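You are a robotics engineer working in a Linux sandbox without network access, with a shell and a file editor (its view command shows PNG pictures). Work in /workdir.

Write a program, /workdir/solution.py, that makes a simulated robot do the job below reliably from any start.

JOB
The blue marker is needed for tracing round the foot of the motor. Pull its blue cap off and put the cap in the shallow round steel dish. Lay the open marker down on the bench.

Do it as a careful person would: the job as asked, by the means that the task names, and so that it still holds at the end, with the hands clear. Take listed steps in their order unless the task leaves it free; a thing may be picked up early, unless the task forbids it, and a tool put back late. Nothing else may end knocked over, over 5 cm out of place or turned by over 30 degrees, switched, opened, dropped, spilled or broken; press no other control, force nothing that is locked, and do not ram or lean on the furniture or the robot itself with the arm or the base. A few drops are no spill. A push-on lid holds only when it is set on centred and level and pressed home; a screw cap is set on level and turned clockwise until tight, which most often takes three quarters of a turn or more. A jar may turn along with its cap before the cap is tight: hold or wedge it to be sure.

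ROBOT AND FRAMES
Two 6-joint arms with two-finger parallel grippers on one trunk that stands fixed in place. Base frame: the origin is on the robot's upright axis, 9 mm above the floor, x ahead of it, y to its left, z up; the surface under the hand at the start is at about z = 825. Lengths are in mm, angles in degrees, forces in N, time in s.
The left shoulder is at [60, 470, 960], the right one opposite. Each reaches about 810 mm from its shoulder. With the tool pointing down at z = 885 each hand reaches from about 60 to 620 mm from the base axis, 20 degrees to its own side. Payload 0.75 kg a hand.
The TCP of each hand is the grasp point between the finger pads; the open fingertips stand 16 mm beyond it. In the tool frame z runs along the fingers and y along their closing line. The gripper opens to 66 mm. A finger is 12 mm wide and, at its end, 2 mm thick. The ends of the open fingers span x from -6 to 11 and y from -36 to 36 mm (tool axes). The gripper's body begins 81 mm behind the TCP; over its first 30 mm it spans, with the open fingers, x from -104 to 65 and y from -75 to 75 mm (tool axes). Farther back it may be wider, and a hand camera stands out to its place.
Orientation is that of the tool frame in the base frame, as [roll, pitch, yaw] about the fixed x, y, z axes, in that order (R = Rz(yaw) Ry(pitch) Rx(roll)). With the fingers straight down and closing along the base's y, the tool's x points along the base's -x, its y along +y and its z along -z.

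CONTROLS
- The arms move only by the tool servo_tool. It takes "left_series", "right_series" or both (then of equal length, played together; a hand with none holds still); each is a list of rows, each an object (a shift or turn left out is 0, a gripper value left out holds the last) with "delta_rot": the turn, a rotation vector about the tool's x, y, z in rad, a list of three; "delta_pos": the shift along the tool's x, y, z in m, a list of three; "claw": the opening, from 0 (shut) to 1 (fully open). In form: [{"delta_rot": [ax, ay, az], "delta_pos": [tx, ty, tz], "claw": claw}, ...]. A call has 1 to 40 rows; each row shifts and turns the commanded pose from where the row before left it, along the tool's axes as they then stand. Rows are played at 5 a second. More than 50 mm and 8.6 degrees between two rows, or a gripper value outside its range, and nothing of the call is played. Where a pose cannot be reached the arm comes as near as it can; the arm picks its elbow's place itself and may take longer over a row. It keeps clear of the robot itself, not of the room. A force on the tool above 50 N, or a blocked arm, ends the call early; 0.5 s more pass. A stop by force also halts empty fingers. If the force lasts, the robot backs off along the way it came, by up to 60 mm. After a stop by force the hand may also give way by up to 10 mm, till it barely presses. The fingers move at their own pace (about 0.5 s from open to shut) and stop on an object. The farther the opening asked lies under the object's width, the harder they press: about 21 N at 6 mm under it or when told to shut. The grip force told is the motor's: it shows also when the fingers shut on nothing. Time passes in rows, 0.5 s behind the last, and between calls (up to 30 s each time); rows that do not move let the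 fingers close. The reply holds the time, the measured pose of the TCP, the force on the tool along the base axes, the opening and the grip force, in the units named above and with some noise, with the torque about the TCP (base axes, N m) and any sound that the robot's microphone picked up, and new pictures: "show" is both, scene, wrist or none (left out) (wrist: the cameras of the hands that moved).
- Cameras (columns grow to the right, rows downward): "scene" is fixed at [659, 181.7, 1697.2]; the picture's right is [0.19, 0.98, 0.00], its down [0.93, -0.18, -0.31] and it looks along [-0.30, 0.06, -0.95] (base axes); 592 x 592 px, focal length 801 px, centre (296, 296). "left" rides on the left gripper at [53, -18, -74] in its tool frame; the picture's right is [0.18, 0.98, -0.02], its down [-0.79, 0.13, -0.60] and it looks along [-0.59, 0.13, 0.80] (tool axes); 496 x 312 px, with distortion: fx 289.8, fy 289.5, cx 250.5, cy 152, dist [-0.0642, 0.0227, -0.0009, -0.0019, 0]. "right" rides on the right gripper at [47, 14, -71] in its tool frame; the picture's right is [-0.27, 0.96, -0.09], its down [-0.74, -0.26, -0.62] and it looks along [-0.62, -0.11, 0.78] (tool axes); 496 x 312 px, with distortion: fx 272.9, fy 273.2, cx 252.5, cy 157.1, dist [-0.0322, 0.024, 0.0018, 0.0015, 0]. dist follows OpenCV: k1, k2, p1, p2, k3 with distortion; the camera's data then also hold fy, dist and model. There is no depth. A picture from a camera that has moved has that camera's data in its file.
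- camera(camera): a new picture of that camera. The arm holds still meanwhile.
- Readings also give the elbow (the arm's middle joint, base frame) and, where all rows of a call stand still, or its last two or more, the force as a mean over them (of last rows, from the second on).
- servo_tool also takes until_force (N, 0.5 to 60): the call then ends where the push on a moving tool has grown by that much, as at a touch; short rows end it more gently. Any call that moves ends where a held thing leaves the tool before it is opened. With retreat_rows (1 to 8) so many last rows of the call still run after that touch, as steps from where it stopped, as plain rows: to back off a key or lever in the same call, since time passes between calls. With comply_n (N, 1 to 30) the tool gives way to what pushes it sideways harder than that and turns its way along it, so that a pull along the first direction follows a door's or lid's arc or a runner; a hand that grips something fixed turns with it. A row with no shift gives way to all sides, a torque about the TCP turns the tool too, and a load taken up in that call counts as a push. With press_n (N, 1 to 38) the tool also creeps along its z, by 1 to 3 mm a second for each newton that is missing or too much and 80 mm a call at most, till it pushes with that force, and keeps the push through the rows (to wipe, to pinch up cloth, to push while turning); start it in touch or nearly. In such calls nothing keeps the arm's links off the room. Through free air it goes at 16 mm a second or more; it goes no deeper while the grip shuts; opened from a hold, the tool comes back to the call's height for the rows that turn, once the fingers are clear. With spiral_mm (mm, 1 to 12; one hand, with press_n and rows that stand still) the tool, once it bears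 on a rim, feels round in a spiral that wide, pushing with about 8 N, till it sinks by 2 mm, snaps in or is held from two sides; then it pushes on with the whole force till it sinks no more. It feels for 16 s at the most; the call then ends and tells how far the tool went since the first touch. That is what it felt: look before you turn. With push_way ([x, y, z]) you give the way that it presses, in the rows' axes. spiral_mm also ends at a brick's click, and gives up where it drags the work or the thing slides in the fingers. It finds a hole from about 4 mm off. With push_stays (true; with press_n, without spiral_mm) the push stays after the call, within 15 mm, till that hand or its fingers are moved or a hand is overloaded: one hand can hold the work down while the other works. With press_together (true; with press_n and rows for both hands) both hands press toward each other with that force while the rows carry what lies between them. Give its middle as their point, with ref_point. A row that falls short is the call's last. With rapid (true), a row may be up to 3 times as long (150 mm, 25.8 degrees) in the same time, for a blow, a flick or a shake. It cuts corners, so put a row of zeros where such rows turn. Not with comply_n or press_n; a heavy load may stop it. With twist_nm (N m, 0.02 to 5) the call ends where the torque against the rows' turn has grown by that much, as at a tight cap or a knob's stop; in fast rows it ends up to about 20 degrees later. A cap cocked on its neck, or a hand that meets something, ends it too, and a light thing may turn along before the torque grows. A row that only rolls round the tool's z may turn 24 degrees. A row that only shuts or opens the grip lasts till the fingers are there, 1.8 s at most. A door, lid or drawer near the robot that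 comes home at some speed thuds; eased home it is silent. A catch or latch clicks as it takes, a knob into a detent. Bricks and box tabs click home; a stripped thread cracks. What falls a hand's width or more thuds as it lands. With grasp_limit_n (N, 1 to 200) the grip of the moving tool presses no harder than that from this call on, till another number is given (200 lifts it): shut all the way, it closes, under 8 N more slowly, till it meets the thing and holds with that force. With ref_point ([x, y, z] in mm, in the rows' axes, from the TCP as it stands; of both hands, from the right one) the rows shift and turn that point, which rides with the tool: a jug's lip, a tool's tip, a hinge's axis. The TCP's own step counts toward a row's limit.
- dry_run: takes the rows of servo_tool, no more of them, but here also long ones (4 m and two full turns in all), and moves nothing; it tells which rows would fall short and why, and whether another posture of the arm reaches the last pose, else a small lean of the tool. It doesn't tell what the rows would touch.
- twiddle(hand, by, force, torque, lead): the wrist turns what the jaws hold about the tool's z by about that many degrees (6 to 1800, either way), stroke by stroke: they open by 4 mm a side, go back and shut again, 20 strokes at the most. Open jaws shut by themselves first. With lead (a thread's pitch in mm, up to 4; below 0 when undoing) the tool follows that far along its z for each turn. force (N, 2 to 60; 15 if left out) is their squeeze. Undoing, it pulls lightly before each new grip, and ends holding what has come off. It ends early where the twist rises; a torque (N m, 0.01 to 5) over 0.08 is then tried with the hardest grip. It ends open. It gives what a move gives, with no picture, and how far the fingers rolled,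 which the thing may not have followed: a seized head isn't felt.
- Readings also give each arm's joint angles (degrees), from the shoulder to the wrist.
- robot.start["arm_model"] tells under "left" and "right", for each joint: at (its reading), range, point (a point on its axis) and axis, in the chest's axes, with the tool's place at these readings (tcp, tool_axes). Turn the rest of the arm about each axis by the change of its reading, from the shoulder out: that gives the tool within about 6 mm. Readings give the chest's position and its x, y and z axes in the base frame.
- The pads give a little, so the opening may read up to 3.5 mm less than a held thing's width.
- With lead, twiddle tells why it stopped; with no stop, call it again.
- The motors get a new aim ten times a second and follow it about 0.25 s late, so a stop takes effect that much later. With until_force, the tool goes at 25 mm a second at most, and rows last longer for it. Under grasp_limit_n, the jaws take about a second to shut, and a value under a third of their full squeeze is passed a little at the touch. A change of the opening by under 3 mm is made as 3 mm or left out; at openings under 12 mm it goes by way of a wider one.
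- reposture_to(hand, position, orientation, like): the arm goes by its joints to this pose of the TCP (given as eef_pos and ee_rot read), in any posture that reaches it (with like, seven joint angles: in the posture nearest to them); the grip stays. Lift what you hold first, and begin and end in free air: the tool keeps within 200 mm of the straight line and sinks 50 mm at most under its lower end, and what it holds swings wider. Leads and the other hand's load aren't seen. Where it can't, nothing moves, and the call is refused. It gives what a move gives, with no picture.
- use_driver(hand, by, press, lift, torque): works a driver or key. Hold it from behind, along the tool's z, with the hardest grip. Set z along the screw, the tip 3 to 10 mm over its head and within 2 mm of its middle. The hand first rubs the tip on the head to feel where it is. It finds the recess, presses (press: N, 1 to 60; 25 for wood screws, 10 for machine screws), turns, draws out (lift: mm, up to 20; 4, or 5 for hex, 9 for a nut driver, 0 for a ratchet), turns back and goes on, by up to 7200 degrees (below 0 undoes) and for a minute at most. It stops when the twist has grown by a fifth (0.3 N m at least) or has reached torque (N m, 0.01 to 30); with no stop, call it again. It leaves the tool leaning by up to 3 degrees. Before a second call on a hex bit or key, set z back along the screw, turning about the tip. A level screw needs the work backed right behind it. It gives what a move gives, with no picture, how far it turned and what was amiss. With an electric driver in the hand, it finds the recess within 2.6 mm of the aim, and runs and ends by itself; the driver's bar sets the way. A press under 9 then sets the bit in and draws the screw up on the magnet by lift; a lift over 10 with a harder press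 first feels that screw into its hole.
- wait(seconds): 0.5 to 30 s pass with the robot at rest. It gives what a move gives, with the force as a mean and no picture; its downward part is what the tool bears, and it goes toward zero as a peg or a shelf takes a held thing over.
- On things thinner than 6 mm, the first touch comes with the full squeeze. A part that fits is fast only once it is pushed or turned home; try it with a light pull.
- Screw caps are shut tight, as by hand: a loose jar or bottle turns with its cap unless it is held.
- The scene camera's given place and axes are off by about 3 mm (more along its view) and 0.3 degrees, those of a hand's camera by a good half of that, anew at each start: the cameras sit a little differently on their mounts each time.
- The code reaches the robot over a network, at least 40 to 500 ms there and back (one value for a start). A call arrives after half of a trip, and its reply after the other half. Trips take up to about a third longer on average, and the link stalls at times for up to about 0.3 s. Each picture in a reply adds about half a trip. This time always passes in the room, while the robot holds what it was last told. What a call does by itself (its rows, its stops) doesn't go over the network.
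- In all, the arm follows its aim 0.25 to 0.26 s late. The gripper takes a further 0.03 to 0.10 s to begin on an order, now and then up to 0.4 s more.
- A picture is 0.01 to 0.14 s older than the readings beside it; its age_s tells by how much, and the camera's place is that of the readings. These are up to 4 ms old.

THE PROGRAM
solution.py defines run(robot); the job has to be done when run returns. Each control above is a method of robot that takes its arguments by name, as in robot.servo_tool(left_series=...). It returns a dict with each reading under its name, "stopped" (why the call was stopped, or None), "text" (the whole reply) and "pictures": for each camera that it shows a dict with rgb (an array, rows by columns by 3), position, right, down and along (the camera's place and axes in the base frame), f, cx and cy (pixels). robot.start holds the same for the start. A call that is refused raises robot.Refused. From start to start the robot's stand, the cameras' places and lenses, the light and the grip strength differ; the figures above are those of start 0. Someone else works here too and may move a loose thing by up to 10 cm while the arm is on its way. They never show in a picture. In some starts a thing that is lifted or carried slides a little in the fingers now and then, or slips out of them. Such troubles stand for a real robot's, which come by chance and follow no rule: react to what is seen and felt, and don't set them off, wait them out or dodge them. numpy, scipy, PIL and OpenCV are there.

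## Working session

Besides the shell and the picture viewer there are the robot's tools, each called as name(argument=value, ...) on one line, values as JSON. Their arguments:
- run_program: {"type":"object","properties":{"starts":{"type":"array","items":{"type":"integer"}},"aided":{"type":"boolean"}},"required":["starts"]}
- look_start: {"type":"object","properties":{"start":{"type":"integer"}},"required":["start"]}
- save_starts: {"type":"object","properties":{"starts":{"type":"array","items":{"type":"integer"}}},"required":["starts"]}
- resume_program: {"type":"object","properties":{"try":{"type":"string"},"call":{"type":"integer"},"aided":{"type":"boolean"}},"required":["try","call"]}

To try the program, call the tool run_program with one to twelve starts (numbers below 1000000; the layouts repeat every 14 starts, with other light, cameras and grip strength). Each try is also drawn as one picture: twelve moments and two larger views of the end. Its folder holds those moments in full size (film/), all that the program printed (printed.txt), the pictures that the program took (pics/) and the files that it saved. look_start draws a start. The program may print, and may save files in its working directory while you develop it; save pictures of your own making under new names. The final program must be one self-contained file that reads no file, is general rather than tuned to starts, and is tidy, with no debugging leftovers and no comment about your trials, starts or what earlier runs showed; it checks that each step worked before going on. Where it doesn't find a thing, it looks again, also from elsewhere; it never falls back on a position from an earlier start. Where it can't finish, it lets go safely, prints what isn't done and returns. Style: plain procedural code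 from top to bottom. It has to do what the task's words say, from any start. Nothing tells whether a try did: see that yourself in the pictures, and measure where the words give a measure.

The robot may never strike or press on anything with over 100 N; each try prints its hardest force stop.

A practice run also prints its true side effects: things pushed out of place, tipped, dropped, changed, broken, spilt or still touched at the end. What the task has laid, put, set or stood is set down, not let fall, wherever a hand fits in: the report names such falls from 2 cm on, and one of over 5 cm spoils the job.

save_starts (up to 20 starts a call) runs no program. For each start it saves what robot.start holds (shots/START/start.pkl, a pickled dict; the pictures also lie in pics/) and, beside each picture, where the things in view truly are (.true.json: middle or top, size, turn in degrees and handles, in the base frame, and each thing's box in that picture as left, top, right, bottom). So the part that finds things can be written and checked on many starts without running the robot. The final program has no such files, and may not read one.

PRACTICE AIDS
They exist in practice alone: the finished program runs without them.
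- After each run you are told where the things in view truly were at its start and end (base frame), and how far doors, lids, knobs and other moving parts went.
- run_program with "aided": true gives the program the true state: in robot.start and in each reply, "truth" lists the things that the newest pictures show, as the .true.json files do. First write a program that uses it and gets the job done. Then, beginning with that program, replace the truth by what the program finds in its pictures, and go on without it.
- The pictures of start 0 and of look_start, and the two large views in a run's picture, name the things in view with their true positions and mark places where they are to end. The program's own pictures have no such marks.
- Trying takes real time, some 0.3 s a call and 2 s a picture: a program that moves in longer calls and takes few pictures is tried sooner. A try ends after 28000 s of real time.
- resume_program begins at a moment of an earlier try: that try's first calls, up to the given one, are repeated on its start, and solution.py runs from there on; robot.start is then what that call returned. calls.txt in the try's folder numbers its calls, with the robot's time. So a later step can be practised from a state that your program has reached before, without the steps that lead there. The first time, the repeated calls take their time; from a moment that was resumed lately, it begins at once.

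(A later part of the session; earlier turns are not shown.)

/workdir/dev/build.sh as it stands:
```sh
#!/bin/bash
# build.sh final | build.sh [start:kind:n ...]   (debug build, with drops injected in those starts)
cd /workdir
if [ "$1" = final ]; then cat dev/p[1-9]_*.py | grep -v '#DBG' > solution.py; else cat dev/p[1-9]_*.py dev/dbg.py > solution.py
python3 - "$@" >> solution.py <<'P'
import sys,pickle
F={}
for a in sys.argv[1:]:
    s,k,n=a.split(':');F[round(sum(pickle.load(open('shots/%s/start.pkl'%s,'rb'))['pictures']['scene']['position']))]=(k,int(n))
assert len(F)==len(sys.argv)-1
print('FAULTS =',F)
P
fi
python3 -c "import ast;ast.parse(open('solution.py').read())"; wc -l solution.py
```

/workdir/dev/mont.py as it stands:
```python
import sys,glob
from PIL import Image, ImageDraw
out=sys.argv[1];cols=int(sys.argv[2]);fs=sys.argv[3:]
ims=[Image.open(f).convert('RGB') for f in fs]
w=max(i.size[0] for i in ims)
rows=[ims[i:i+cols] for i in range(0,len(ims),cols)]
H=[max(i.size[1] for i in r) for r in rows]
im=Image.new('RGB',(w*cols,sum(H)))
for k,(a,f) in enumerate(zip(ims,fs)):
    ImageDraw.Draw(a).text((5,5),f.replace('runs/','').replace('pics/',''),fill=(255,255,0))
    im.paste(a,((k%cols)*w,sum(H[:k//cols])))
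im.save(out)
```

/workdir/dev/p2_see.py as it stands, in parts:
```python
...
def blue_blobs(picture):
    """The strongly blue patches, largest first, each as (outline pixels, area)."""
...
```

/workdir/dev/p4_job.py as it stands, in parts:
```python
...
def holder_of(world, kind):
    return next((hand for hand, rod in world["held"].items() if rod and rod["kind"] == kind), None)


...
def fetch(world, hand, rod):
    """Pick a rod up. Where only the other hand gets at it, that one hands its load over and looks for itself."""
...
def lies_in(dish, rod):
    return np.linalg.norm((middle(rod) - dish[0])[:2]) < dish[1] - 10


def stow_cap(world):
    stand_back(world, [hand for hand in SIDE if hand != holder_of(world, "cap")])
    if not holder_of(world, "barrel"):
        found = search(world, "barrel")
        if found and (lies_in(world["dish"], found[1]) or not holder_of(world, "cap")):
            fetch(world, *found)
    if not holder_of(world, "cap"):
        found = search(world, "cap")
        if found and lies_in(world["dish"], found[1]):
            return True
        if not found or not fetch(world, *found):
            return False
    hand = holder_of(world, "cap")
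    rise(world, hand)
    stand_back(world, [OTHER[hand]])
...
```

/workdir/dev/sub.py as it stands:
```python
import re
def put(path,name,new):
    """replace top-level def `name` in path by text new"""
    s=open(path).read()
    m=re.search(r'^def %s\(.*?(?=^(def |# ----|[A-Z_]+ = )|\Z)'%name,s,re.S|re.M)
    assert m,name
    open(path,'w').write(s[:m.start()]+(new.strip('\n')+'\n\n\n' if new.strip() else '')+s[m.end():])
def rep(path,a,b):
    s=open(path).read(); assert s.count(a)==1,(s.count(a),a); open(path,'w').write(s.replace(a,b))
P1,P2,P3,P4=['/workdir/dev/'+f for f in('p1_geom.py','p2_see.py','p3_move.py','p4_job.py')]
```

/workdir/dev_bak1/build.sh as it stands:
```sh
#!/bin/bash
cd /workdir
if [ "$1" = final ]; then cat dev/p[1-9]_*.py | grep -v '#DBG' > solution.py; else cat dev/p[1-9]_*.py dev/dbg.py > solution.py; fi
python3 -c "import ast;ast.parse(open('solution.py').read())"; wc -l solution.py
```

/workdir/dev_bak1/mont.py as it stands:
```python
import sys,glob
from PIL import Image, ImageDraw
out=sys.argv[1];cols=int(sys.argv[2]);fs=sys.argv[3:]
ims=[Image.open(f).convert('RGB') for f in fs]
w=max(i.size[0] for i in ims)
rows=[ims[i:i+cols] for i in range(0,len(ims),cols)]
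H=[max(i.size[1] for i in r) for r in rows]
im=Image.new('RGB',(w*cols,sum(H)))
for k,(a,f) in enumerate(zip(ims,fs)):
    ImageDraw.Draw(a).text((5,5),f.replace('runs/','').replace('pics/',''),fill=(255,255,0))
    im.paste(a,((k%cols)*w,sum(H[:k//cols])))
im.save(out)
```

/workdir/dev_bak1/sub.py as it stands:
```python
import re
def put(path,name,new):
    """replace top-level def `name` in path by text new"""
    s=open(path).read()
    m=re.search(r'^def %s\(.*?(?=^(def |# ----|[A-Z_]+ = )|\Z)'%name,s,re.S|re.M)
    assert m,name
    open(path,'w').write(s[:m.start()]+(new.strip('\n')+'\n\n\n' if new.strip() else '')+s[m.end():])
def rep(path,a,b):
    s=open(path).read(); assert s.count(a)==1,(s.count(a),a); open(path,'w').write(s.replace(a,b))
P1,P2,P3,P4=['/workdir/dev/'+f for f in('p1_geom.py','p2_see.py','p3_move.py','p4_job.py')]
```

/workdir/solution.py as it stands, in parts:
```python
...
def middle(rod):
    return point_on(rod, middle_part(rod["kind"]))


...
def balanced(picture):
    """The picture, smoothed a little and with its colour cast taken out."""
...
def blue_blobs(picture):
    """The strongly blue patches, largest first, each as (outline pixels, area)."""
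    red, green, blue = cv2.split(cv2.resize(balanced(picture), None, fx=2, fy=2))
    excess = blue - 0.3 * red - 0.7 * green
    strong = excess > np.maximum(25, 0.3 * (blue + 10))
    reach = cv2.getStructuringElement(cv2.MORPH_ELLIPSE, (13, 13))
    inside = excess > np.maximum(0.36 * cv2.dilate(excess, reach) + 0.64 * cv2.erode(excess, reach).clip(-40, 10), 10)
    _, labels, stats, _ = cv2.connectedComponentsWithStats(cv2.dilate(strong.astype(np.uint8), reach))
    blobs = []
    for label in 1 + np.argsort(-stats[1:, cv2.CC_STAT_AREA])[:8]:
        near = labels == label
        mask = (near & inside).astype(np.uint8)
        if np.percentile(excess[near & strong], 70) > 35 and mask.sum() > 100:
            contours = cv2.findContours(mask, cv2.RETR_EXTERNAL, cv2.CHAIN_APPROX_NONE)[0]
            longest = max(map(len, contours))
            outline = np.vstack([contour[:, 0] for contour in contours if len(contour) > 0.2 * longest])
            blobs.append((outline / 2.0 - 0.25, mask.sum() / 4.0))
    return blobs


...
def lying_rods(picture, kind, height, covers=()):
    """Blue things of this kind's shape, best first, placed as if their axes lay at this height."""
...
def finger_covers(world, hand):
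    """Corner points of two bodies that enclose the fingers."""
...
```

run_program(starts=[19,22,24,26,25,23], aided=true)

```text
start 19: the program ran to its end; ended at 642 s after 370 calls; force stops 0; side effects: none; picture: runs/018_start19/film.png
truly, at the start (base frame, mm): blue marker middle [624.0, -44.0, 791.0], turned 95.0 degrees; steel parts dish middle [427.0, -36.0, 819.0], turned -107.0 degrees; yellow pliers middle [619.0, 28.0, 790.0], turned -156.0 degrees; pliers handle middle [613.0, 3.0, 790.0], turned to 0.0 degrees (shut 0.0, open 32.0); thin drill bit middle [626.0, 208.0, 802.0], turned 84.0 degrees; wide-head screw middle [619.0, 242.0, 804.0], turned 137.0 degrees; measuring jug middle [590.0, -324.0, 848.0], turned 164.0 degrees; spray can cap middle [726.0, 21.0, 893.0], turned -166.0 degrees; spray button middle [726.0, 21.0, 898.0], slid to -0.0 (shut 0.0, open 3.0); marker cap middle [672.0, -40.0, 791.0], turned 95.0 degrees; slim screw middle [686.0, 245.0, 803.0], turned -170.0 degrees; cutting oil can middle [726.0, 21.0, 836.0], turned -166.0 degrees; drill battery middle [752.0, 132.0, 836.0], turned -149.0 degrees
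truly, at the end (base frame, mm): blue marker middle [427.0, -35.0, 820.0], turned -21.0 degrees; measuring jug middle [590.0, -324.0, 848.0], turned 164.0 degrees; wide-head screw middle [619.0, 242.0, 804.0], turned 137.0 degrees; marker cap middle [389.0, -24.0, 821.0], turned -52.0 degrees; steel parts dish middle [427.0, -36.0, 819.0], turned -107.0 degrees; thin drill bit middle [626.0, 208.0, 802.0], turned 84.0 degrees
truly, parts that move: pliers handle turns from 0 (shut) to 32 (open) degrees: 0 at the start, 0 to 0 on the way, 0 at the end; spray button slides from 0 (shut) to 3 (open) mm: -0 at the start, -0 to -0 on the way, -0 at the end; drill trigger slides from 0 (shut) to 8 (open) mm: -0 at the start, -0 to -0 on the way, -0 at the end; drill direction switch slides from -4 (shut) to 4 (open) mm: 3.8 at the start, 3.8 to 3.8 on the way, 3.8 at the end; drill battery release key turns from 0 (shut) to 12 (open) degrees: -0 at the start, -0 to -0 on the way, -0 at the end; black turntable top turns from 0 (shut) to 360 (open) degrees: -0 at the start, -0 to -0 on the way, -0 at the end; motor fan turns from 0 (shut) to 360 (open) degrees: -0 at the start, -0 to -0 on the way, -0 at the end; vice jaw slides from 0 (shut) to 75 (open) mm: -0 at the start, -0 to -0 on the way, -0 at the end
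Not done: laying the open marker down

start 22: the program ran to its end; ended at 143 s after 87 calls; force stops 0; side effects: none; picture: runs/018_start22/film.png
truly, at the start (base frame, mm): blue marker middle [600.0, -5.0, 801.0], turned 98.0 degrees; steel parts dish middle [399.0, 22.0, 829.0], turned -93.0 degrees; measuring jug middle [597.0, -253.0, 858.0], turned 165.0 degrees; thin drill bit middle [585.0, 244.0, 811.0], turned 88.0 degrees; wide-head screw middle [575.0, 278.0, 813.0], turned 141.0 degrees; yellow pliers middle [590.0, 65.0, 800.0], turned -152.0 degrees; pliers handle middle [586.0, 40.0, 800.0], turned to 0.0 degrees (shut 0.0, open 32.0); marker cap middle [647.0, 1.0, 801.0], turned 98.0 degrees; spray can cap middle [713.0, 53.0, 902.0], turned 131.0 degrees; spray button middle [713.0, 53.0, 907.0], slid to -0.0 (shut 0.0, open 3.0)
truly, at the end (base frame, mm): blue marker middle [606.0, 8.0, 801.0], turned 110.0 degrees; wide-head screw middle [575.0, 278.0, 813.0], turned 141.0 degrees; measuring jug middle [597.0, -253.0, 858.0], turned 165.0 degrees; thin drill bit middle [585.0, 244.0, 811.0], turned 88.0 degrees; marker cap middle [392.0, 27.0, 830.0], turned -150.0 degrees; steel parts dish middle [399.0, 22.0, 829.0], turned -93.0 degrees
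truly, parts that move: pliers handle turns from 0 (shut) to 32 (open) degrees: 0 at the start, 0 to 0 on the way, 0 at the end; spray button slides from 0 (shut) to 3 (open) mm: -0 at the start, -0 to -0 on the way, -0 at the end; drill battery release key turns from 0 (shut) to 12 (open) degrees: -0 at the start, -0 to -0 on the way, -0 at the end; drill trigger slides from 0 (shut) to 7 (open) mm: -0 at the start, -0 to -0 on the way, -0 at the end; drill chuck turns from 0 (shut) to 1440 (open) degrees: 1172.4 at the start, 1172.4 to 1172.4 on the way, 1172.4 at the end; drill torque collar turns from 0 (shut) to 300 (open) degrees: 120 at the start, 120 to 120 on the way, 120 at the end
Done.

start 24: the program ran to its end; ended at 195 s after 110 calls; force stops 0; side effects: marker/cap was dropped, not set down; picture: runs/018_start24/film.png
truly, at the start (base frame, mm): blue marker middle [593.0, 26.0, 799.0], turned 101.0 degrees; steel parts dish middle [397.0, 12.0, 829.0], turned -74.0 degrees; pliers handle middle [576.0, 71.0, 799.0], turned to 0.0 degrees (shut 0.0, open 32.0); yellow pliers middle [579.0, 97.0, 798.0], turned -149.0 degrees; measuring jug middle [613.0, -249.0, 859.0], turned 124.0 degrees; thin drill bit middle [566.0, 279.0, 810.0], turned 91.0 degrees; wide-head screw middle [555.0, 312.0, 812.0], turned 143.0 degrees; marker cap middle [640.0, 35.0, 799.0], turned 101.0 degrees; spray can cap middle [697.0, 82.0, 902.0], turned -161.0 degrees; spray button middle [697.0, 82.0, 908.0], slid to -0.0 (shut 0.0, open 3.0); slim screw middle [622.0, 324.0, 811.0], turned -163.0 degrees; short screw middle [561.0, 412.0, 812.0], turned -46.0 degrees; cutting oil can middle [697.0, 82.0, 845.0], turned -161.0 degrees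; drill battery middle [701.0, 217.0, 844.0], turned -142.0 degrees
truly, at the end (base frame, mm): blue marker middle [598.0, 25.0, 799.0], turned 95.0 degrees; short screw middle [561.0, 412.0, 812.0], turned -46.0 degrees; wide-head screw middle [555.0, 312.0, 812.0], turned 143.0 degrees; thin drill bit middle [566.0, 279.0, 810.0], turned 91.0 degrees; measuring jug middle [613.0, -249.0, 859.0], turned 124.0 degrees; slim screw middle [622.0, 324.0, 811.0], turned -163.0 degrees
truly, parts that move: pliers handle turns from 0 (shut) to 32 (open) degrees: 0 at the start, 0 to 0 on the way, 0 at the end; spray button slides from 0 (shut) to 3 (open) mm: -0 at the start, -0 to -0 on the way, -0 at the end; drill battery release key turns from 0 (shut) to 12 (open) degrees: -0 at the start, -0 to -0 on the way, -0 at the end; drill trigger slides from 0 (shut) to 8 (open) mm: -0 at the start, -0 to -0 on the way, -0 at the end
Done.

start 26: the program ran to its end; ended at 266 s after 133 calls; force stops 0; side effects: none; picture: runs/018_start26/film.png
truly, at the start (base frame, mm): blue marker middle [616.0, 41.0, 790.0], turned 105.0 degrees; steel parts dish middle [423.0, 15.0, 819.0], turned -82.0 degrees; thin drill bit middle [572.0, 288.0, 801.0], turned 95.0 degrees; wide-head screw middle [559.0, 321.0, 803.0], turned 147.0 degrees; yellow pliers middle [598.0, 109.0, 789.0], turned -145.0 degrees; pliers handle middle [597.0, 85.0, 789.0], turned to 0.0 degrees (shut 0.0, open 32.0); slim screw middle [625.0, 336.0, 801.0], turned -159.0 degrees; spray can cap middle [712.0, 103.0, 892.0], turned -148.0 degrees; spray button middle [712.0, 103.0, 897.0], slid to -0.0 (shut 0.0, open 3.0); drill battery middle [710.0, 237.0, 835.0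], turned -138.0 degrees; grey motor lead middle [671.0, 436.0, 905.0]; marker cap middle [663.0, 53.0, 790.0], turned 105.0 degrees; cutting oil can middle [712.0, 103.0, 835.0], turned -148.0 degrees; taped splice middle [607.0, 475.0, 841.0], turned 153.0 degrees
truly, at the end (base frame, mm): blue marker middle [466.0, -240.0, 807.0], turned -95.0 degrees
truly, parts that move: pliers handle turns from 0 (shut) to 32 (open) degrees: 0 at the start, 0 to 0 on the way, 0 at the end; spray button slides from 0 (shut) to 3 (open) mm: -0 at the start, -0 to -0 on the way, -0 at the end; drill trigger slides from 0 (shut) to 8 (open) mm: -0 at the start, -0 to -0 on the way, -0 at the end; drill direction switch slides from -4 (shut) to 4 (open) mm: 3.8 at the start, 3.8 to 3.8 on the way, 3.8 at the end; drill torque collar turns from 0 (shut) to 300 (open) degrees: 120 at the start, 120 to 120 on the way, 120 at the end; drill chuck turns from 0 (shut) to 1440 (open) degrees: 1172.4 at the start, 1172.4 to 1172.4 on the way, 1172.4 at the end; drill battery release key turns from 0 (shut) to 12 (open) degrees: -0 at the start, -0 to -0 on the way, -0 at the end
Not done: putting the cap in the dish; laying the open marker down

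start 25: the program ran to its end; ended at 193 s after 109 calls; force stops 0; side effects: none; picture: runs/018_start25/film.png
truly, at the start (base frame, mm): blue marker middle [635.0, 185.0, 911.0], turned 99.0 degrees; steel parts dish middle [407.0, 202.0, 943.0], turned -104.0 degrees; yellow pliers middle [622.0, 266.0, 910.0], turned -151.0 degrees; pliers handle middle [618.0, 237.0, 910.0], turned to 0.0 degrees (shut 0.0, open 32.0); spray can cap middle [729.0, 259.0, 1027.0], turned -156.0 degrees; spray button middle [729.0, 259.0, 1033.0], slid to -0.0 (shut 0.0, open 3.0); marker cap middle [688.0, 194.0, 912.0], turned 99.0 degrees; cutting oil can middle [729.0, 259.0, 963.0], turned -156.0 degrees; drill battery middle [763.0, 396.0, 962.0], turned -144.0 degrees
truly, at the end (base frame, mm): blue marker middle [645.0, 184.0, 912.0], turned 98.0 degrees; marker cap middle [405.0, 209.0, 945.0], turned 52.0 degrees; steel parts dish middle [407.0, 202.0, 943.0], turned -104.0 degrees; yellow pliers middle [622.0, 266.0, 910.0], turned -151.0 degrees; pliers handle middle [617.0, 237.0, 910.0], turned to 0.0 degrees (shut 0.0, open 32.0)
truly, parts that move: pliers handle turns from 0 (shut) to 32 (open) degrees: 0 at the start, 0 to 0 on the way, 0 at the end; spray button slides from 0 (shut) to 3 (open) mm: -0 at the start, -0 to -0 on the way, -0 at the end; drill chuck turns from 0 (shut) to 1440 (open) degrees: 1172.4 at the start, 1172.4 to 1172.4 on the way, 1172.4 at the end; drill battery release key turns from 0 (shut) to 12 (open) degrees: -0 at the start, -0 to -0 on the way, -0 at the end; vice jaw slides from 0 (shut) to 85 (open) mm: -0 at the start, -0 to -0 on the way, -0 at the end
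Done.

start 23: the program ran to its end; ended at 170 s after 101 calls; force stops 0; side effects: none; picture: runs/018_start23/film.png
truly, at the start (base frame, mm): blue marker middle [752.0, -392.0, 896.0], turned 100.0 degrees; steel parts dish middle [539.0, -397.0, 928.0], turned -101.0 degrees; motor cord middle [737.0, 412.0, 915.0]; motor plug middle [707.0, 743.0, 925.0], turned -81.0 degrees
truly, at the end (base frame, mm): blue marker middle [757.0, -385.0, 896.0], turned 102.0 degrees; marker cap middle [534.0, -404.0, 930.0], turned 104.0 degrees; steel parts dish middle [541.0, -397.0, 928.0], turned -101.0 degrees
truly, parts that move: pliers handle turns from 0 (shut) to 32 (open) degrees: 0 at the start, 0 to 0 on the way, 0 at the end; spray button slides from 0 (shut) to 3 (open) mm: -0 at the start, -0 to -0 on the way, -0 at the end; drill trigger slides from 0 (shut) to 8 (open) mm: -0 at the start, -0 to -0 on the way, -0 at the end; drill torque collar turns from 0 (shut) to 300 (open) degrees: 120 at the start, 120 to 120 on the way, 120 at the end; drill chuck turns from 0 (shut) to 1440 (open) degrees: 1172.4 at the start, 1172.4 to 1172.4 on the way, 1172.4 at the end; motor fan turns from 0 (shut) to 360 (open) degrees: 0 at the start, 0 to 0 on the way, 0 at the end; black turntable top turns from 0 (shut) to 360 (open) degrees: -0 at the start, -0 to -0 on the way, -0 at the end; drill direction switch slides from -4 (shut) to 4 (open) mm: 4.2 at the start, 4.2 to 4.2 on the way, 4.2 at the end
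Done.
```

```bash
cd /workdir && for s in 19 26 24; do echo == $s; sed -n '/INJECT/,$p' runs/018_start$s/dbg.txt | grep -v '^#\|^opening' | awk '/truth/{n++; if(n>2) next} {print}' | cut -c1-170 | head -22; done
```

```text
== 19
INJECT drop barrel [379.    5.4 924.5]
  truth rker [423 -32 820] 158/90  cap [538   1 930] 82/91 dish [427 -36 819] -107/0
LOST left barrel
  truth rker [423 -32 820] 158/90  cap [ 406 -227  949] 94/85 dish [427 -36 819] -107/0
  loose barrel [([405.0, -49.0, 783.0], 145, [0.95, 0.69])]
  loose barrel [([455.0, -93.0, 783.0], 168, [0.81, 0.87])]
  fit#45 l barrel [409.9 -37.4 845. ] moved [0. 0. 0.] head 65.0 dip -0.6 share 1.00 tool [-105.6   16.3  161. ] [ 50.  86. -13.]
  loose barrel [([454.0, -96.0, 783.0], 180, [0.77, 0.83])]
  fit#47 l barrel [408.2 -37.  839.2] moved [0. 0. 0.] head 64.1 dip -1.0 share 1.00 tool [-81.2   5.5  95.9] [ 49.  86. -10.]
  dish [418.  -38.  834.5] 70.00 0.93
plan left lean 30 roll 0 skew 180 part 0.53 cost 0 room 22 over 0.0
plan left lean 30 roll 0 skew 180 part 0.53 cost 0 room 22 over 0.0
  fit#50 l barrel [401.4 -41.1 874.1] moved [-6.8 -4.1 34.9] head 64.2 dip 7.3 share 0.67 tool [-7.   8.7 27.5] [ 78.   0. -62.]
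plan left lean 32 roll 0 skew 180 part 0.53 cost 0 room 28 over 0.0
  fit#52 l barrel [399.6 -56.3 867.9] moved [ -1.8 -15.1  -6.2] head 59.4 dip 17.1 share 0.86 tool [-3.1  4.2 40.9] [ 74.   8. -66.]
plan left lean 36 roll -6 skew 180 part 0.53 cost 1 room 31 over 0.0
  dish [420.  -38.  834.5] 70.00 0.91
plan right lean 12 roll 0 skew 0 part 0.86 cost 0 room 30 over 0.0
  dish [424.  -42.  834.5] 64.00 0.63
  dish [420.  -36.  834.5] 70.00 0.89
  fit#79 r cap [395.1  -6.5 797.3] moved [-24.9  31.5 -15.2] head 38.4 dip -7.1 share 1.00 tool [  6.6  48.3 174.4] [-91. -20.  36.]
STEP laying the open marker down
== 26
INJECT drop cap [568.6 -14.4 935.7]
  truth rker [ 479 -237  971] 79/86 dish [423  15 819] -82/0  cap [676  11 790] -1/90
LOST left cap
  dish [426.   14.  845.5] 68.00 0.87
STEP putting the cap in the dish
  loose cap [([675.0, 11.0, 793.0], 127, [0.99, 1.06])]
  loose cap [([683.0, 15.0, 793.0], 124, [1.0, 1.05])]
  fit#46 l cap [680.9  16.4 796.5] moved [0. 0. 0.] head -88.6 dip -1.4 share 1.00 tool [-88.8  44.6 216.5] [-59. -79.  18.]
  loose cap [([681.0, 15.0, 793.0], 123, [1.0, 1.04])]
  fit#48 l cap [680.5  15.3 794.2] moved [0. 0. 0.] head 93.5 dip 1.8 share 1.00 tool [-135.2  -31.1  171.6] [ 61.  77. -20.]
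  dish [426.   14.  845.5] 68.00 0.85
plan left lean 8 roll -3 skew 180 part 0.87 cost 4850 room 37 over 34.8
plan right lean 8 roll 3 skew 184 part 0.87 cost 4899 room 37 over 35.0
plan left lean 8 roll -3 skew 180 part 0.87 cost 4850 room 37 over 34.8
STEP putting the cap in the dish
  loose cap [([675.0, 11.0, 793.0], 126, [0.99, 1.06])]
  loose cap [([684.0, 16.0, 793.0], 124, [1.0, 1.05])]
  fit#52 l cap [681.   17.4 796.8] moved [0. 0. 0.] head 93.0 dip 1.3 share 1.00 tool [-141.7  -23.   231.6] [ 61.  77. -18.]
  loose cap [([681.0, 15.0, 793.0], 123, [1.0, 1.04])]
  fit#54 l cap [680.3  15.5 794.3] moved [0. 0. 0.] head 93.8 dip 2.0 share 1.00 tool [-137.9  -32.1  171.1] [ 61.  77. -19.]
  dish [426.   14.  845.5] 68.00 0.85
plan left lean 8 roll -3 skew 180 part 0.87 cost 4847 room 37 over 34.8
== 24
INJECT drop cap [345.9  73.8 985.1]
  truth rker [ 442 -234  968] 78/84 dish [397  12 829] -74/0  cap [349  82 817] -36/90
LOST left cap
  dish [392.   12.  846.7] 68.00 0.71
STEP putting the cap in the dish
  loose cap [([338.0, 85.0, 795.0], 125, [0.98, 1.0])]
  truth rker [ 442 -234  968] 78/84  cap [349  82 817] -36/90 dish [397  12 829] -74/0
  loose cap [([359.0, 61.0, 795.0], 143, [0.99, 1.04])]
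  fit#48 l cap [339.4  83.7 825.2] moved [0. 0. 0.] head -131.0 dip 2.0 share 1.00 tool [-98.   42.5 195.6] [-23. -97.   3.]
  loose cap [([362.0, 61.0, 795.0], 148, [0.98, 1.04])]
  fit#50 l cap [341.2  83.1 823.7] moved [0. 0. 0.] head -130.4 dip 1.0 share 1.00 tool [-65.8  45.3 125.2] [-24. -97.   5.]
  dish [392.   12.  846.7] 68.00 0.87
plan left lean 12 roll -6 skew 0 part 0.87 cost 1 room 22 over 0.0
plan left lean 12 roll -6 skew 0 part 0.87 cost 1 room 22 over 0.0
  fit#53 l cap [348.1  81.9 817.7] moved [ 6.9 -1.3 -6. ] head -127.9 dip -2.1 share 0.94 tool [60.3 15.3 50.6] [-96.   4.  26.]
plan left lean 12 roll -12 skew 0 part 0.87 cost 3 room 20 over 0.0
  fit#55 l cap [348.5  83.6 819.9] moved [0.3 1.7 2.2] head -127.8 dip -2.2 share 0.91 tool [54.2 -5.1 19.2] [-98.   1.  21.]
plan left lean 12 roll -9 skew 0 part 0.87 cost 2 room 21 over 0.0
  fit#62 l cap [348.4  82.5 817.3] moved [-0.1 -1.1 -2.5] head -125.8 dip -4.5 share 0.91 tool [49.  -1.6 -0.1] [-97.   3.  25.]
held left 0.87 off [0.3 0.9 1.2] lean 14.63
  dish [402.    4.  846.7] 68.00 0.83
plan left lean 12 roll 0 skew 0 part 0.87 cost 0 room 29 over 0.0
```

```bash
cd /workdir && sed -n '/held left 0.87 off \[0.3/,$p' runs/018_start24/dbg.txt | cut -c1-200 | head -48; cat dev/track.py
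```

```text
held left 0.87 off [0.3 0.9 1.2] lean 14.63
  truth rker [ 442 -234  969] 78/84  cap [342  90 847] -35/90 dish [406   5 829] -71/0
#66 t116 l [340.6  85.9 859.7] err [-1.5  1.8 -2.1] lag [ 0.  -2.1 -0.4  0.2 -0.2 -0.4] F [ 1 -2 -9] op 15.20 
  truth rker [ 442 -234  969] 78/84  cap [320 122 913] -35/90 dish [406   5 829] -71/0
#67 t118 l [315.5 120.  919.7] err [ 1.6 -0.4  4.1] lag [-0.1 -1.5  0.3  0.2 -0.3 -0.6] F [ 10 -13  -3] op 15.20 
  truth rker [ 442 -234  969] 78/84  cap [345  74 971] 36/86 dish [406   5 829] -71/0
#68 t122 l [347.6  73.3 984.7] err [ 0.4 -1.8 -2.5] lag [-0.  -0.  -0.7 -0.  -0.  -0.1] F [-6 12 -3] op 15.20 
  dish [402.    4.  846.7] 68.00 0.83
plan left lean 12 roll 0 skew 0 part 0.87 cost 0 room 29 over 0.0
  truth rker [ 442 -234  969] 78/84  cap [379  32 903] 38/88 dish [406   5 829] -71/0
#71 t126 l [383.2  29.6 914.7] err [-0.5 -1.1 -0.7] lag [ 0.2  0.1 -0.9 -0.1  0.2  0. ] F [-13  18  -4] op 15.20 
  truth rker [ 442 -234  969] 78/84  cap [401   4 871] 38/89 dish [406   5 829] -71/0
#72 t128 l [403.9   1.4 884.3] err [ 0.2 -0.3 -1.2] lag [ 0.1 -0.1 -0.6 -0.1  0.  -0.1] F [-15  21  -2] op 15.20 
  dish None None 0.52
  truth rker [ 442 -234  969] 78/84  cap [400   6 842] 39/89 dish [406   5 829] -71/0
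#74 t131 l [403.9   1.4 854.3] err [-0.7  1.7 -0.5] lag [ 0.1  0.2 -0.1 -0.3 -0.3 -0. ] F [ 4 -5  5] op 15.20 
  truth rker [ 442 -234  969] 78/84  cap [401   5 837] 39/89 dish [406   5 829] -71/0
#75 t133 l [403.9   1.4 849. ] err [ 0.   0.6 -0.8] lag [ 0.1 -0.  -0.1 -0.3 -0.2  0.1] F [ 4 -5  5] op 15.20 
  truth rker [ 442 -234  969] 78/84  cap [400   6 831] 39/89 dish [406   5 829] -71/0
#76 t134 l [403.9   1.4 843.8] err [-0.6  1.4 -1.1] lag [ 0.1  0.3 -0.5 -0.3  0.3  0.1] F [ 2 -3  5] op 15.20 
  truth rker [ 441 -234  969] 78/84  cap [400   5 831] 39/88 dish [406   5 829] -71/0
#77 t136 l [403.9   1.4 838.6] err [-0.2  0.9  3.7] lag [ 0.1  0.5 -0.8 -0.3 -0.5  0.1] F [-14  20   6] op 15.20 
  truth rker [ 441 -234  969] 78/84  cap [402   4 830] 39/90 dish [406   5 829] -71/0
#78 t137 l [403.9   1.4 833.3] err [ 0.8 -0.5  8.5] lag [ 0.1  0.8  0.2 -0.1 -0.6  0. ] F [ 4 -6 17] op 15.20 
  truth rker [ 442 -234  969] 78/84  cap [402   4 830] 39/90 dish [406   5 829] -71/0
#79 t139 l [404.7   0.9 843. ] err [ 0.2  0.2 -1.1] lag [ 0.  -1.2 -0.3  0.1  0.2 -0.1] F [ 1 -2 -1] op 15.20 
  truth rker [ 442 -234  969] 78/84  cap [403   5 830] 39/90 dish [406   5 829] -71/0
opening t140.2 left 27.58 28.00 0.20 [405.    1.4 841.9] [ 0.  1. -2.] None
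#81 t142 l [381.3  33.6 919.7] err [ 0.4 -0.2 -0.9] lag [ 0.  -2.5  0.4 -0.1 -0.  -0.1] F [ 13 -18  -1] op 28.00 
#82 t144 l [355.8  66.9 984.7] err [-0.5  1.7 -0.9] lag [-0.1 -1.9 -0.2 -0.1  0.2 -0.1] F [ 12 -15   1] op 66.00 
  dish [402.    4.  846.7] 68.00 0.84
  fit#85 l cap [403.    1.8 826.2] moved [ 1.  -2.2  1.5] head -52.7 dip -1.1 share 1.00 tool [  3.8  -2.  161.2] [-96.   1.  28.]
STEP laying the open marker down
  truth rker [456  -6 929] 81/89  cap [403   5 830] 39/90 dish [406   5 829] -71/0
#86 t151 l [388.3  59.9 957.6] err [ 0.8 -0.4  0.6] lag [-0.  -0.   0.1  0.2  0.2 -0.4] F [ 2 -2  6] op 66.00 
#86 t151 r [425.   -2.1 936.9] err [ 0.1  0.9 -1.8] lag [ 0.2  0.1 -0.5  0.8  0.2 -0.7] F [-10 -10   3] op 12.80 
[array([ -43,   14,  119, -135,   29,   69]), array([ 44,  26, 101, 114,  26, -42])]
  fit#87 l barrel [460.5 -10.5 928.3] moved [-5.4 -7.5 -6.5] head -7.8 dip 5.0 share 0.98 tool [-40.5   3.1 100.2] [-88.  -8.  47.]
#88 t154 l [462.5  25.7 944.2] err [-1.2  0.6  0.7] lag [ 0.1  0.3 -1.  -0.3  0.   0.5] F [-12  10   5] op 50.00 
  fit#89 l barrel [461.1 -10.5 925.9] moved [ 0.6 -0.  -2.4] head -7.9 dip 4.8 share 0.98 tool [13.4  2.9 39.8] [-87.  -0.  50.]
#90 t156 l [460.5  -1.6 929.7] err [ 0.3  1.5 -0.5] lag [-0.2  0.2 -1.2  0.3 -0.4 -0.3] F [-11  12   4] op 50.00 
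  fit#91 l barrel [462.   -9.7 927.8] moved [0.9 0.8 1.9] head -8.5 dip 4.7 share 0.97 tool [-1.8 -2.4 11.7] [-86.  -0.  51.]
  truth rker [456  -5 928] 81/90  cap [403   5 830] 39/90 dish [406   5 829] -71/0
opening t158.3 left 0 14.40 29.70 [461.1  -0.9 929.1] [-9.  9.  3.] None
held left 0.46 off [-0.6 -2.2 -1. ] lean 30.77
opening t159.8 right 44 43.60 0.00 [423.8   0.7 935.6] [-9. -8.  3.] None
#94 t162 r [416.  -64.1 963. ] err [-0.6 -0.9 -2.4] lag [ 0.1 -1.8 -0.1 -0.2 -0.4  0.5] F [10 11 -6] op 43.60 
#95 t166 r [ 270.  -400.  1004.7] err [3.3 0.2 0.4] lag [ 0.8 -0.8 -0.1 -1.1  0.7  1. ] F [10  5  2] op 65.60 
import pickle,sys,numpy as np
L=pickle.load(open(sys.argv[1]+'/log.pkl','rb'));last=None
for n,r in enumerate([L['start']]+L['replies']):
    for t in r.get('truth') or []:
        if sys.argv[2] in t['name'] and 'yaw' in t:
            s=(tuple(t['centre']),t['yaw'])
            if s!=last: print(n,round(r['time'],1),s,'open',r['left_opening'],r['right_opening'])
            last=s
```

```bash
cd /workdir && python3 dev/mont.py view/m.png 2 runs/018_start19/fit0{45,47,50,52}.png
```

```text
(no output)
```

View /workdir/view/m.png

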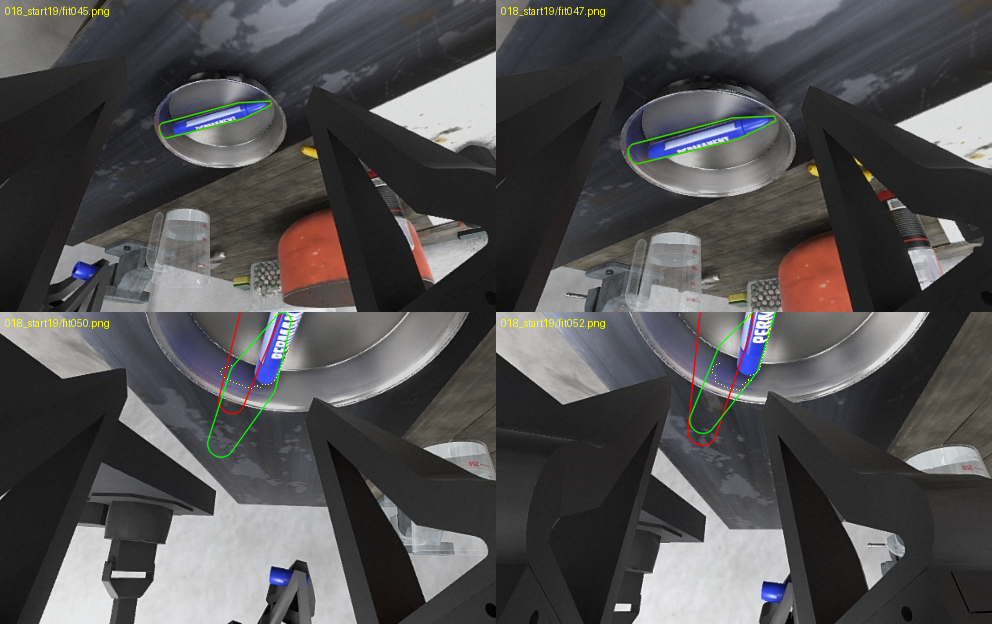

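```bash
cd /workdir && cat dev/t_sight.py && cat > /tmp/a.py <<'E'
import sys,pickle;sys.path.insert(0,'/workdir')
from solution import *
L=pickle.load(open('runs/018_start19/log.pkl','rb'))
np.set_printoptions(precision=2)
for f in L['fits']:
    if f['n'] in (45,47,50):
        p=f['picture'];r,g,b=cv2.split(balanced(p));e=b-.3*r-.7*g
        y,x0,x1={45:(130,160,190),47:(153,128,170),50:(60,215,285)}[f['n']]
        print(f['n'],e[y,x0:x1:3].astype(int));print('  ',(100*e/(b+10))[y,x0:x1:3].astype(int))
E
python3 /tmp/a.py
```

```text
"""re-run sight_rod on logged fits; print those that differ"""
import pickle,sys
sys.path.insert(0,'/workdir')
import solution as S
from solution import *
S.dbg_fit=lambda *a:None
from multiprocessing import Pool
def one(d):
    L=pickle.load(open(d+'/log.pkl','rb'));out=[]
    for f in L['fits']:
        if np.max(f['shift'])==0: continue
        S.photo=lambda w,h:f['picture'];S.finger_covers=lambda w,h:f['covers']
        r=S.sight_rod(None,f['hand'],f['guess'],f['shift'],f['swing'])
        if r is None: out.append((d,f['n'],None));continue
        dd=middle(r)-middle(f['rod']);da=np.degrees(np.linalg.norm(r['axis']-f['rod']['axis']))
        if np.linalg.norm(dd)>1.5 or da>1: out.append((d,f['n'],r['kind'],dd,round(da,1)))
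    return out
for o in Pool(4).map(one,sys.argv[1:]):
    for l in o: print(*l)
45 [ 18  29  20  16  51 142 157 160 159 150]
   [16 31 22 20 45 65 68 68 68 67]
47 [ -2   1  30  37  28  24  22  19  86 148 153 156 160 160]
   [-3  1 27 35 27 24 24 24 56 66 66 67 67 67]
50 [ 31  33  35  38  39  39  39  38  37  36  33  29  24  49 121 155 167 169 167 159 132  60   2  -1]
   [24 26 28 31 31 32 33 33 33 33 33 31 29 36 55 64 65 66 66 66 59 34  2 -1]
```

```bash
cd /workdir && cp solution.py /tmp/old_solution.py && cd dev && python3 - <<'E'
from sub import *
rep(P2,'''    """The strongly blue patches, largest first, each as (outline pixels, area)."""''','''    """The strongly blue patches without their dull reflections, largest first, as (outline pixels, area)."""''')
rep(P2,'''    strong = excess > np.maximum(25, 0.3 * (blue + 10))
''','''    bluest_near = cv2.dilate(excess, np.ones((201, 201)))
    strong = excess > np.maximum(25, np.clip(0.35 * bluest_near, 0.3 * (blue + 10), 0.45 * (blue + 10)))
''')
E
cd .. && bash dev/build.sh && time python3 dev/t_sight.py runs/01[3458]_* 2>&1 | head -40
cat > dev/t_lying.py <<'E'
"""compare lying_rods old (/tmp/old_solution.py) and new on all logged pictures"""
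import pickle,sys
sys.path[:0]=['/workdir','/tmp']
import solution as S, old_solution as O, numpy as np
from multiprocessing import Pool
def one(d):
    L=pickle.load(open(d+'/log.pkl','rb'));out=[]
    for f in L['fits']:
        if np.max(f['shift'])!=0: continue
        w={'reply':{f['hand']+'_eef_pos':f['pose'][0],f['hand']+'_ee_rot':S.Rotation.from_matrix(f['pose'][1]).as_euler('xyz',degrees=True),f['hand']+'_opening':66}}
        cov=S.finger_covers(w,f['hand']);h=S.middle(f['rod'])[2];k=f['rod']['kind']
        a,b=O.lying_rods(f['picture'],k,h,cov),S.lying_rods(f['picture'],k,h,cov)
        if not(a and b): out.append((d,f['n'],len(a),len(b)));continue
        if abs(a[0]['length']-b[0]['length'])>1 or np.linalg.norm(S.middle(a[0])-S.middle(b[0]))>1: out.append((d,f['n'],k,round(a[0]['length']),round(b[0]['length']),a[0]['dbg'],b[0]['dbg']))
    return out
for o in Pool(4).map(one,sys.argv[1:]):
    for l in o[:6]: print(*l)
E
python3 dev/t_lying.py runs/01[3458]_*
```

```text
1036 solution.py
runs/013_start21 32 marker [ 1.5  0.5 -0.3] 0.6
runs/013_start21 34 marker [ 1.9  2.6 -0.9] 0.6
runs/013_start21 36 marker [ 2.   1.1 -0.8] 0.7
runs/013_start21 38 marker [ 1.7  1.  -0.8] 0.6
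runs/013_start21 64 barrel [ 1.2  2.  -0. ] 1.1
runs/014_start114 35 marker [ 2.1  2.7 -1. ] 0.5
runs/014_start114 37 marker [ 1.3  1.1 -0.5] 0.1
runs/014_start114 65 barrel [ 2.   2.8 -1.1] 1.2
runs/014_start114 67 barrel [ 0.9  2.4 -1.2] 2.9
runs/015_start129 61 barrel [ 1.3 -1.  -0.3] 0.7
runs/015_start131 56 cap [ 0.3  0.3 -0.2] 1.9
runs/015_start131 60 barrel [ 1.2  1.2 -0.6] 0.1
runs/015_start135 32 marker [ 3.4  1.6 -1.2] 0.6
runs/018_start19 50 barrel [ 20.4  -2.8 -41.7] 7.1
runs/018_start19 52 None
runs/018_start19 100 barrel [ 15.7  -5.2 -60.5] 6.1
runs/018_start19 102 barrel [ 1.1 -1.5 -1.7] 36.4
runs/018_start23 33 marker [0.1 0.6 1.5] 1.4
runs/018_start23 54 marker [ 2.5  1.3 -1. ] 0.1
runs/018_start19 45 barrel 126 112 [0.82, 0.87] [0.98, 0.73]
runs/018_start19 47 barrel 126 110 [0.81, 0.83] [0.99, 0.64]
runs/018_start19 94 barrel 125 110 [0.96, 0.86] [1.0, 0.71]
runs/018_start19 127 0 1
runs/018_start19 151 0 1
runs/018_start19 221 barrel 126 110 [0.94, 0.9] [1.0, 0.68]
runs/018_start23 28 marker 142 141 [1.0, 0.87] [1.0, 0.83]
real	0m22.229s
user	0m40.437s
sys	0m1.961s
```

```bash
cd /workdir && sed -i 's/np.clip(0.35 \* bluest_near, 0.3 \* (blue + 10), 0.45 \* (blue + 10))/np.clip(0.27 * bluest_near, 0.3 * (blue + 10), 0.38 * (blue + 10))/' dev/p2_see.py && bash dev/build.sh && python3 dev/t_sight.py runs/01[3458]_* 2>&1 | head -40;python3 dev/t_lying.py runs/01[3458]_*
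cat > /tmp/a.py <<'E'
import pickle,sys
sys.path[:0]=['/workdir','/tmp']
import solution as S, old_solution as O, numpy as np,cv2
ims=[]
for d,n in (('013_start21',34),('014_start114',65)):
    f=[f for f in pickle.load(open('runs/%s/log.pkl'%d,'rb'))['fits'] if f['n']==n][0]
    row=[]
    for M in (O,S):
        im=np.ascontiguousarray(f['picture']['rgb'][...,::-1])
        for o,a in M.blue_blobs(f['picture']):
            for e in o[::4]: cv2.circle(im,(int(e[0]+.5),int(e[1]+.5)),0,(0,255,255),-1)
        row.append(im)
    ims.append(np.hstack(row))
cv2.imwrite('view/m.png',np.vstack(ims))
E
python3 /tmp/a.py
```

```text
1036 solution.py
runs/013_start21 66 barrel [0.5 0.1 0.4] 1.1
runs/018_start19 50 barrel [ 19.9  -2.5 -41.3] 7.3
runs/018_start19 52 barrel [ 7.7 11.   9.4] 12.8
runs/018_start19 100 barrel [ 16.2  -4.9 -60.9] 7.6
runs/018_start19 45 barrel 126 112 [0.82, 0.87] [0.99, 0.91]
runs/018_start19 47 barrel 126 110 [0.81, 0.83] [1.0, 0.81]
runs/018_start19 127 0 0
runs/018_start19 151 0 0
runs/018_start19 221 1 0
runs/018_start19 247 1 0
```

View /workdir/view/m.png

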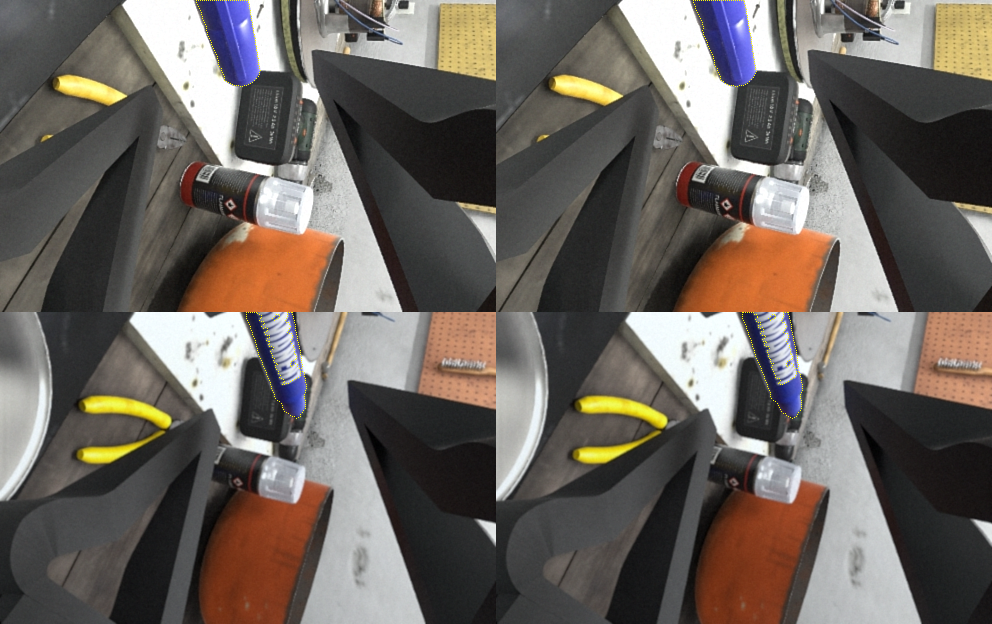

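```bash
cd /workdir/dev && python3 - <<'E'
from sub import *
rep(P4,'''        if found and (lies_in(world["dish"], found[1]) or not holder_of(world, "cap")):
            fetch(world, *found)
''','''        barrel_first = found and (lies_in(world["dish"], found[1]) or not holder_of(world, "cap"))
        if barrel_first and not fetch(world, *found):
            return False
''')
E
cd .. && bash dev/build.sh; cat dev/sum.py
```

```text
1037 solution.py
"""one compact block per run: anomalies only"""
import sys,re,pickle,numpy as np
for d in sys.argv[1:]:
    T=open(d+'/dbg.txt').read().split('\n');out=[]
    steps=[l.split()[1][:4] for l in T if l.startswith('STEP')]
    ops=[l.split()[4]+'/'+l.split()[5] for l in T if re.match(r'opening t\S+ \w+ 0 ',l)]
    ops=' '.join(re.sub(r'(\.\d)0',r'\1',o) for o in ops)
    plans=[l.split() for l in T if l.startswith('plan')]
    dish=[l.split()[-1] if 'None' not in l else '-' for l in T if l.startswith('  dish')]
    print(d[5:],','.join(steps),'| pick',plans[2][1][0],*plans[2][3:8:2] if len(plans)>2 else '','|',ops,'| dish',*dish)
    for l in T:
        s=re.sub(' +',' ',l)
        if re.match(r'LOST|sight none',l) or 'CUT' in l or (l.startswith('  TEXT') and l!="  TEXT ['heard: pop']"): print('    ',s[:200])
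        m=re.match(r' fit#(\d+).*moved \[([^\]]*)\].*share (\S+)',s)
        if m and (np.abs(np.fromstring(m[2],sep=' ')).max()>24 or float(m[3])<.85): print('    ',s[:110])
        m=re.match(r'held.*off \[([^\]]*)\]',s)
        if m and np.abs(np.fromstring(m[1],sep=' ')).max()>8: print('    ',s[:110])
```

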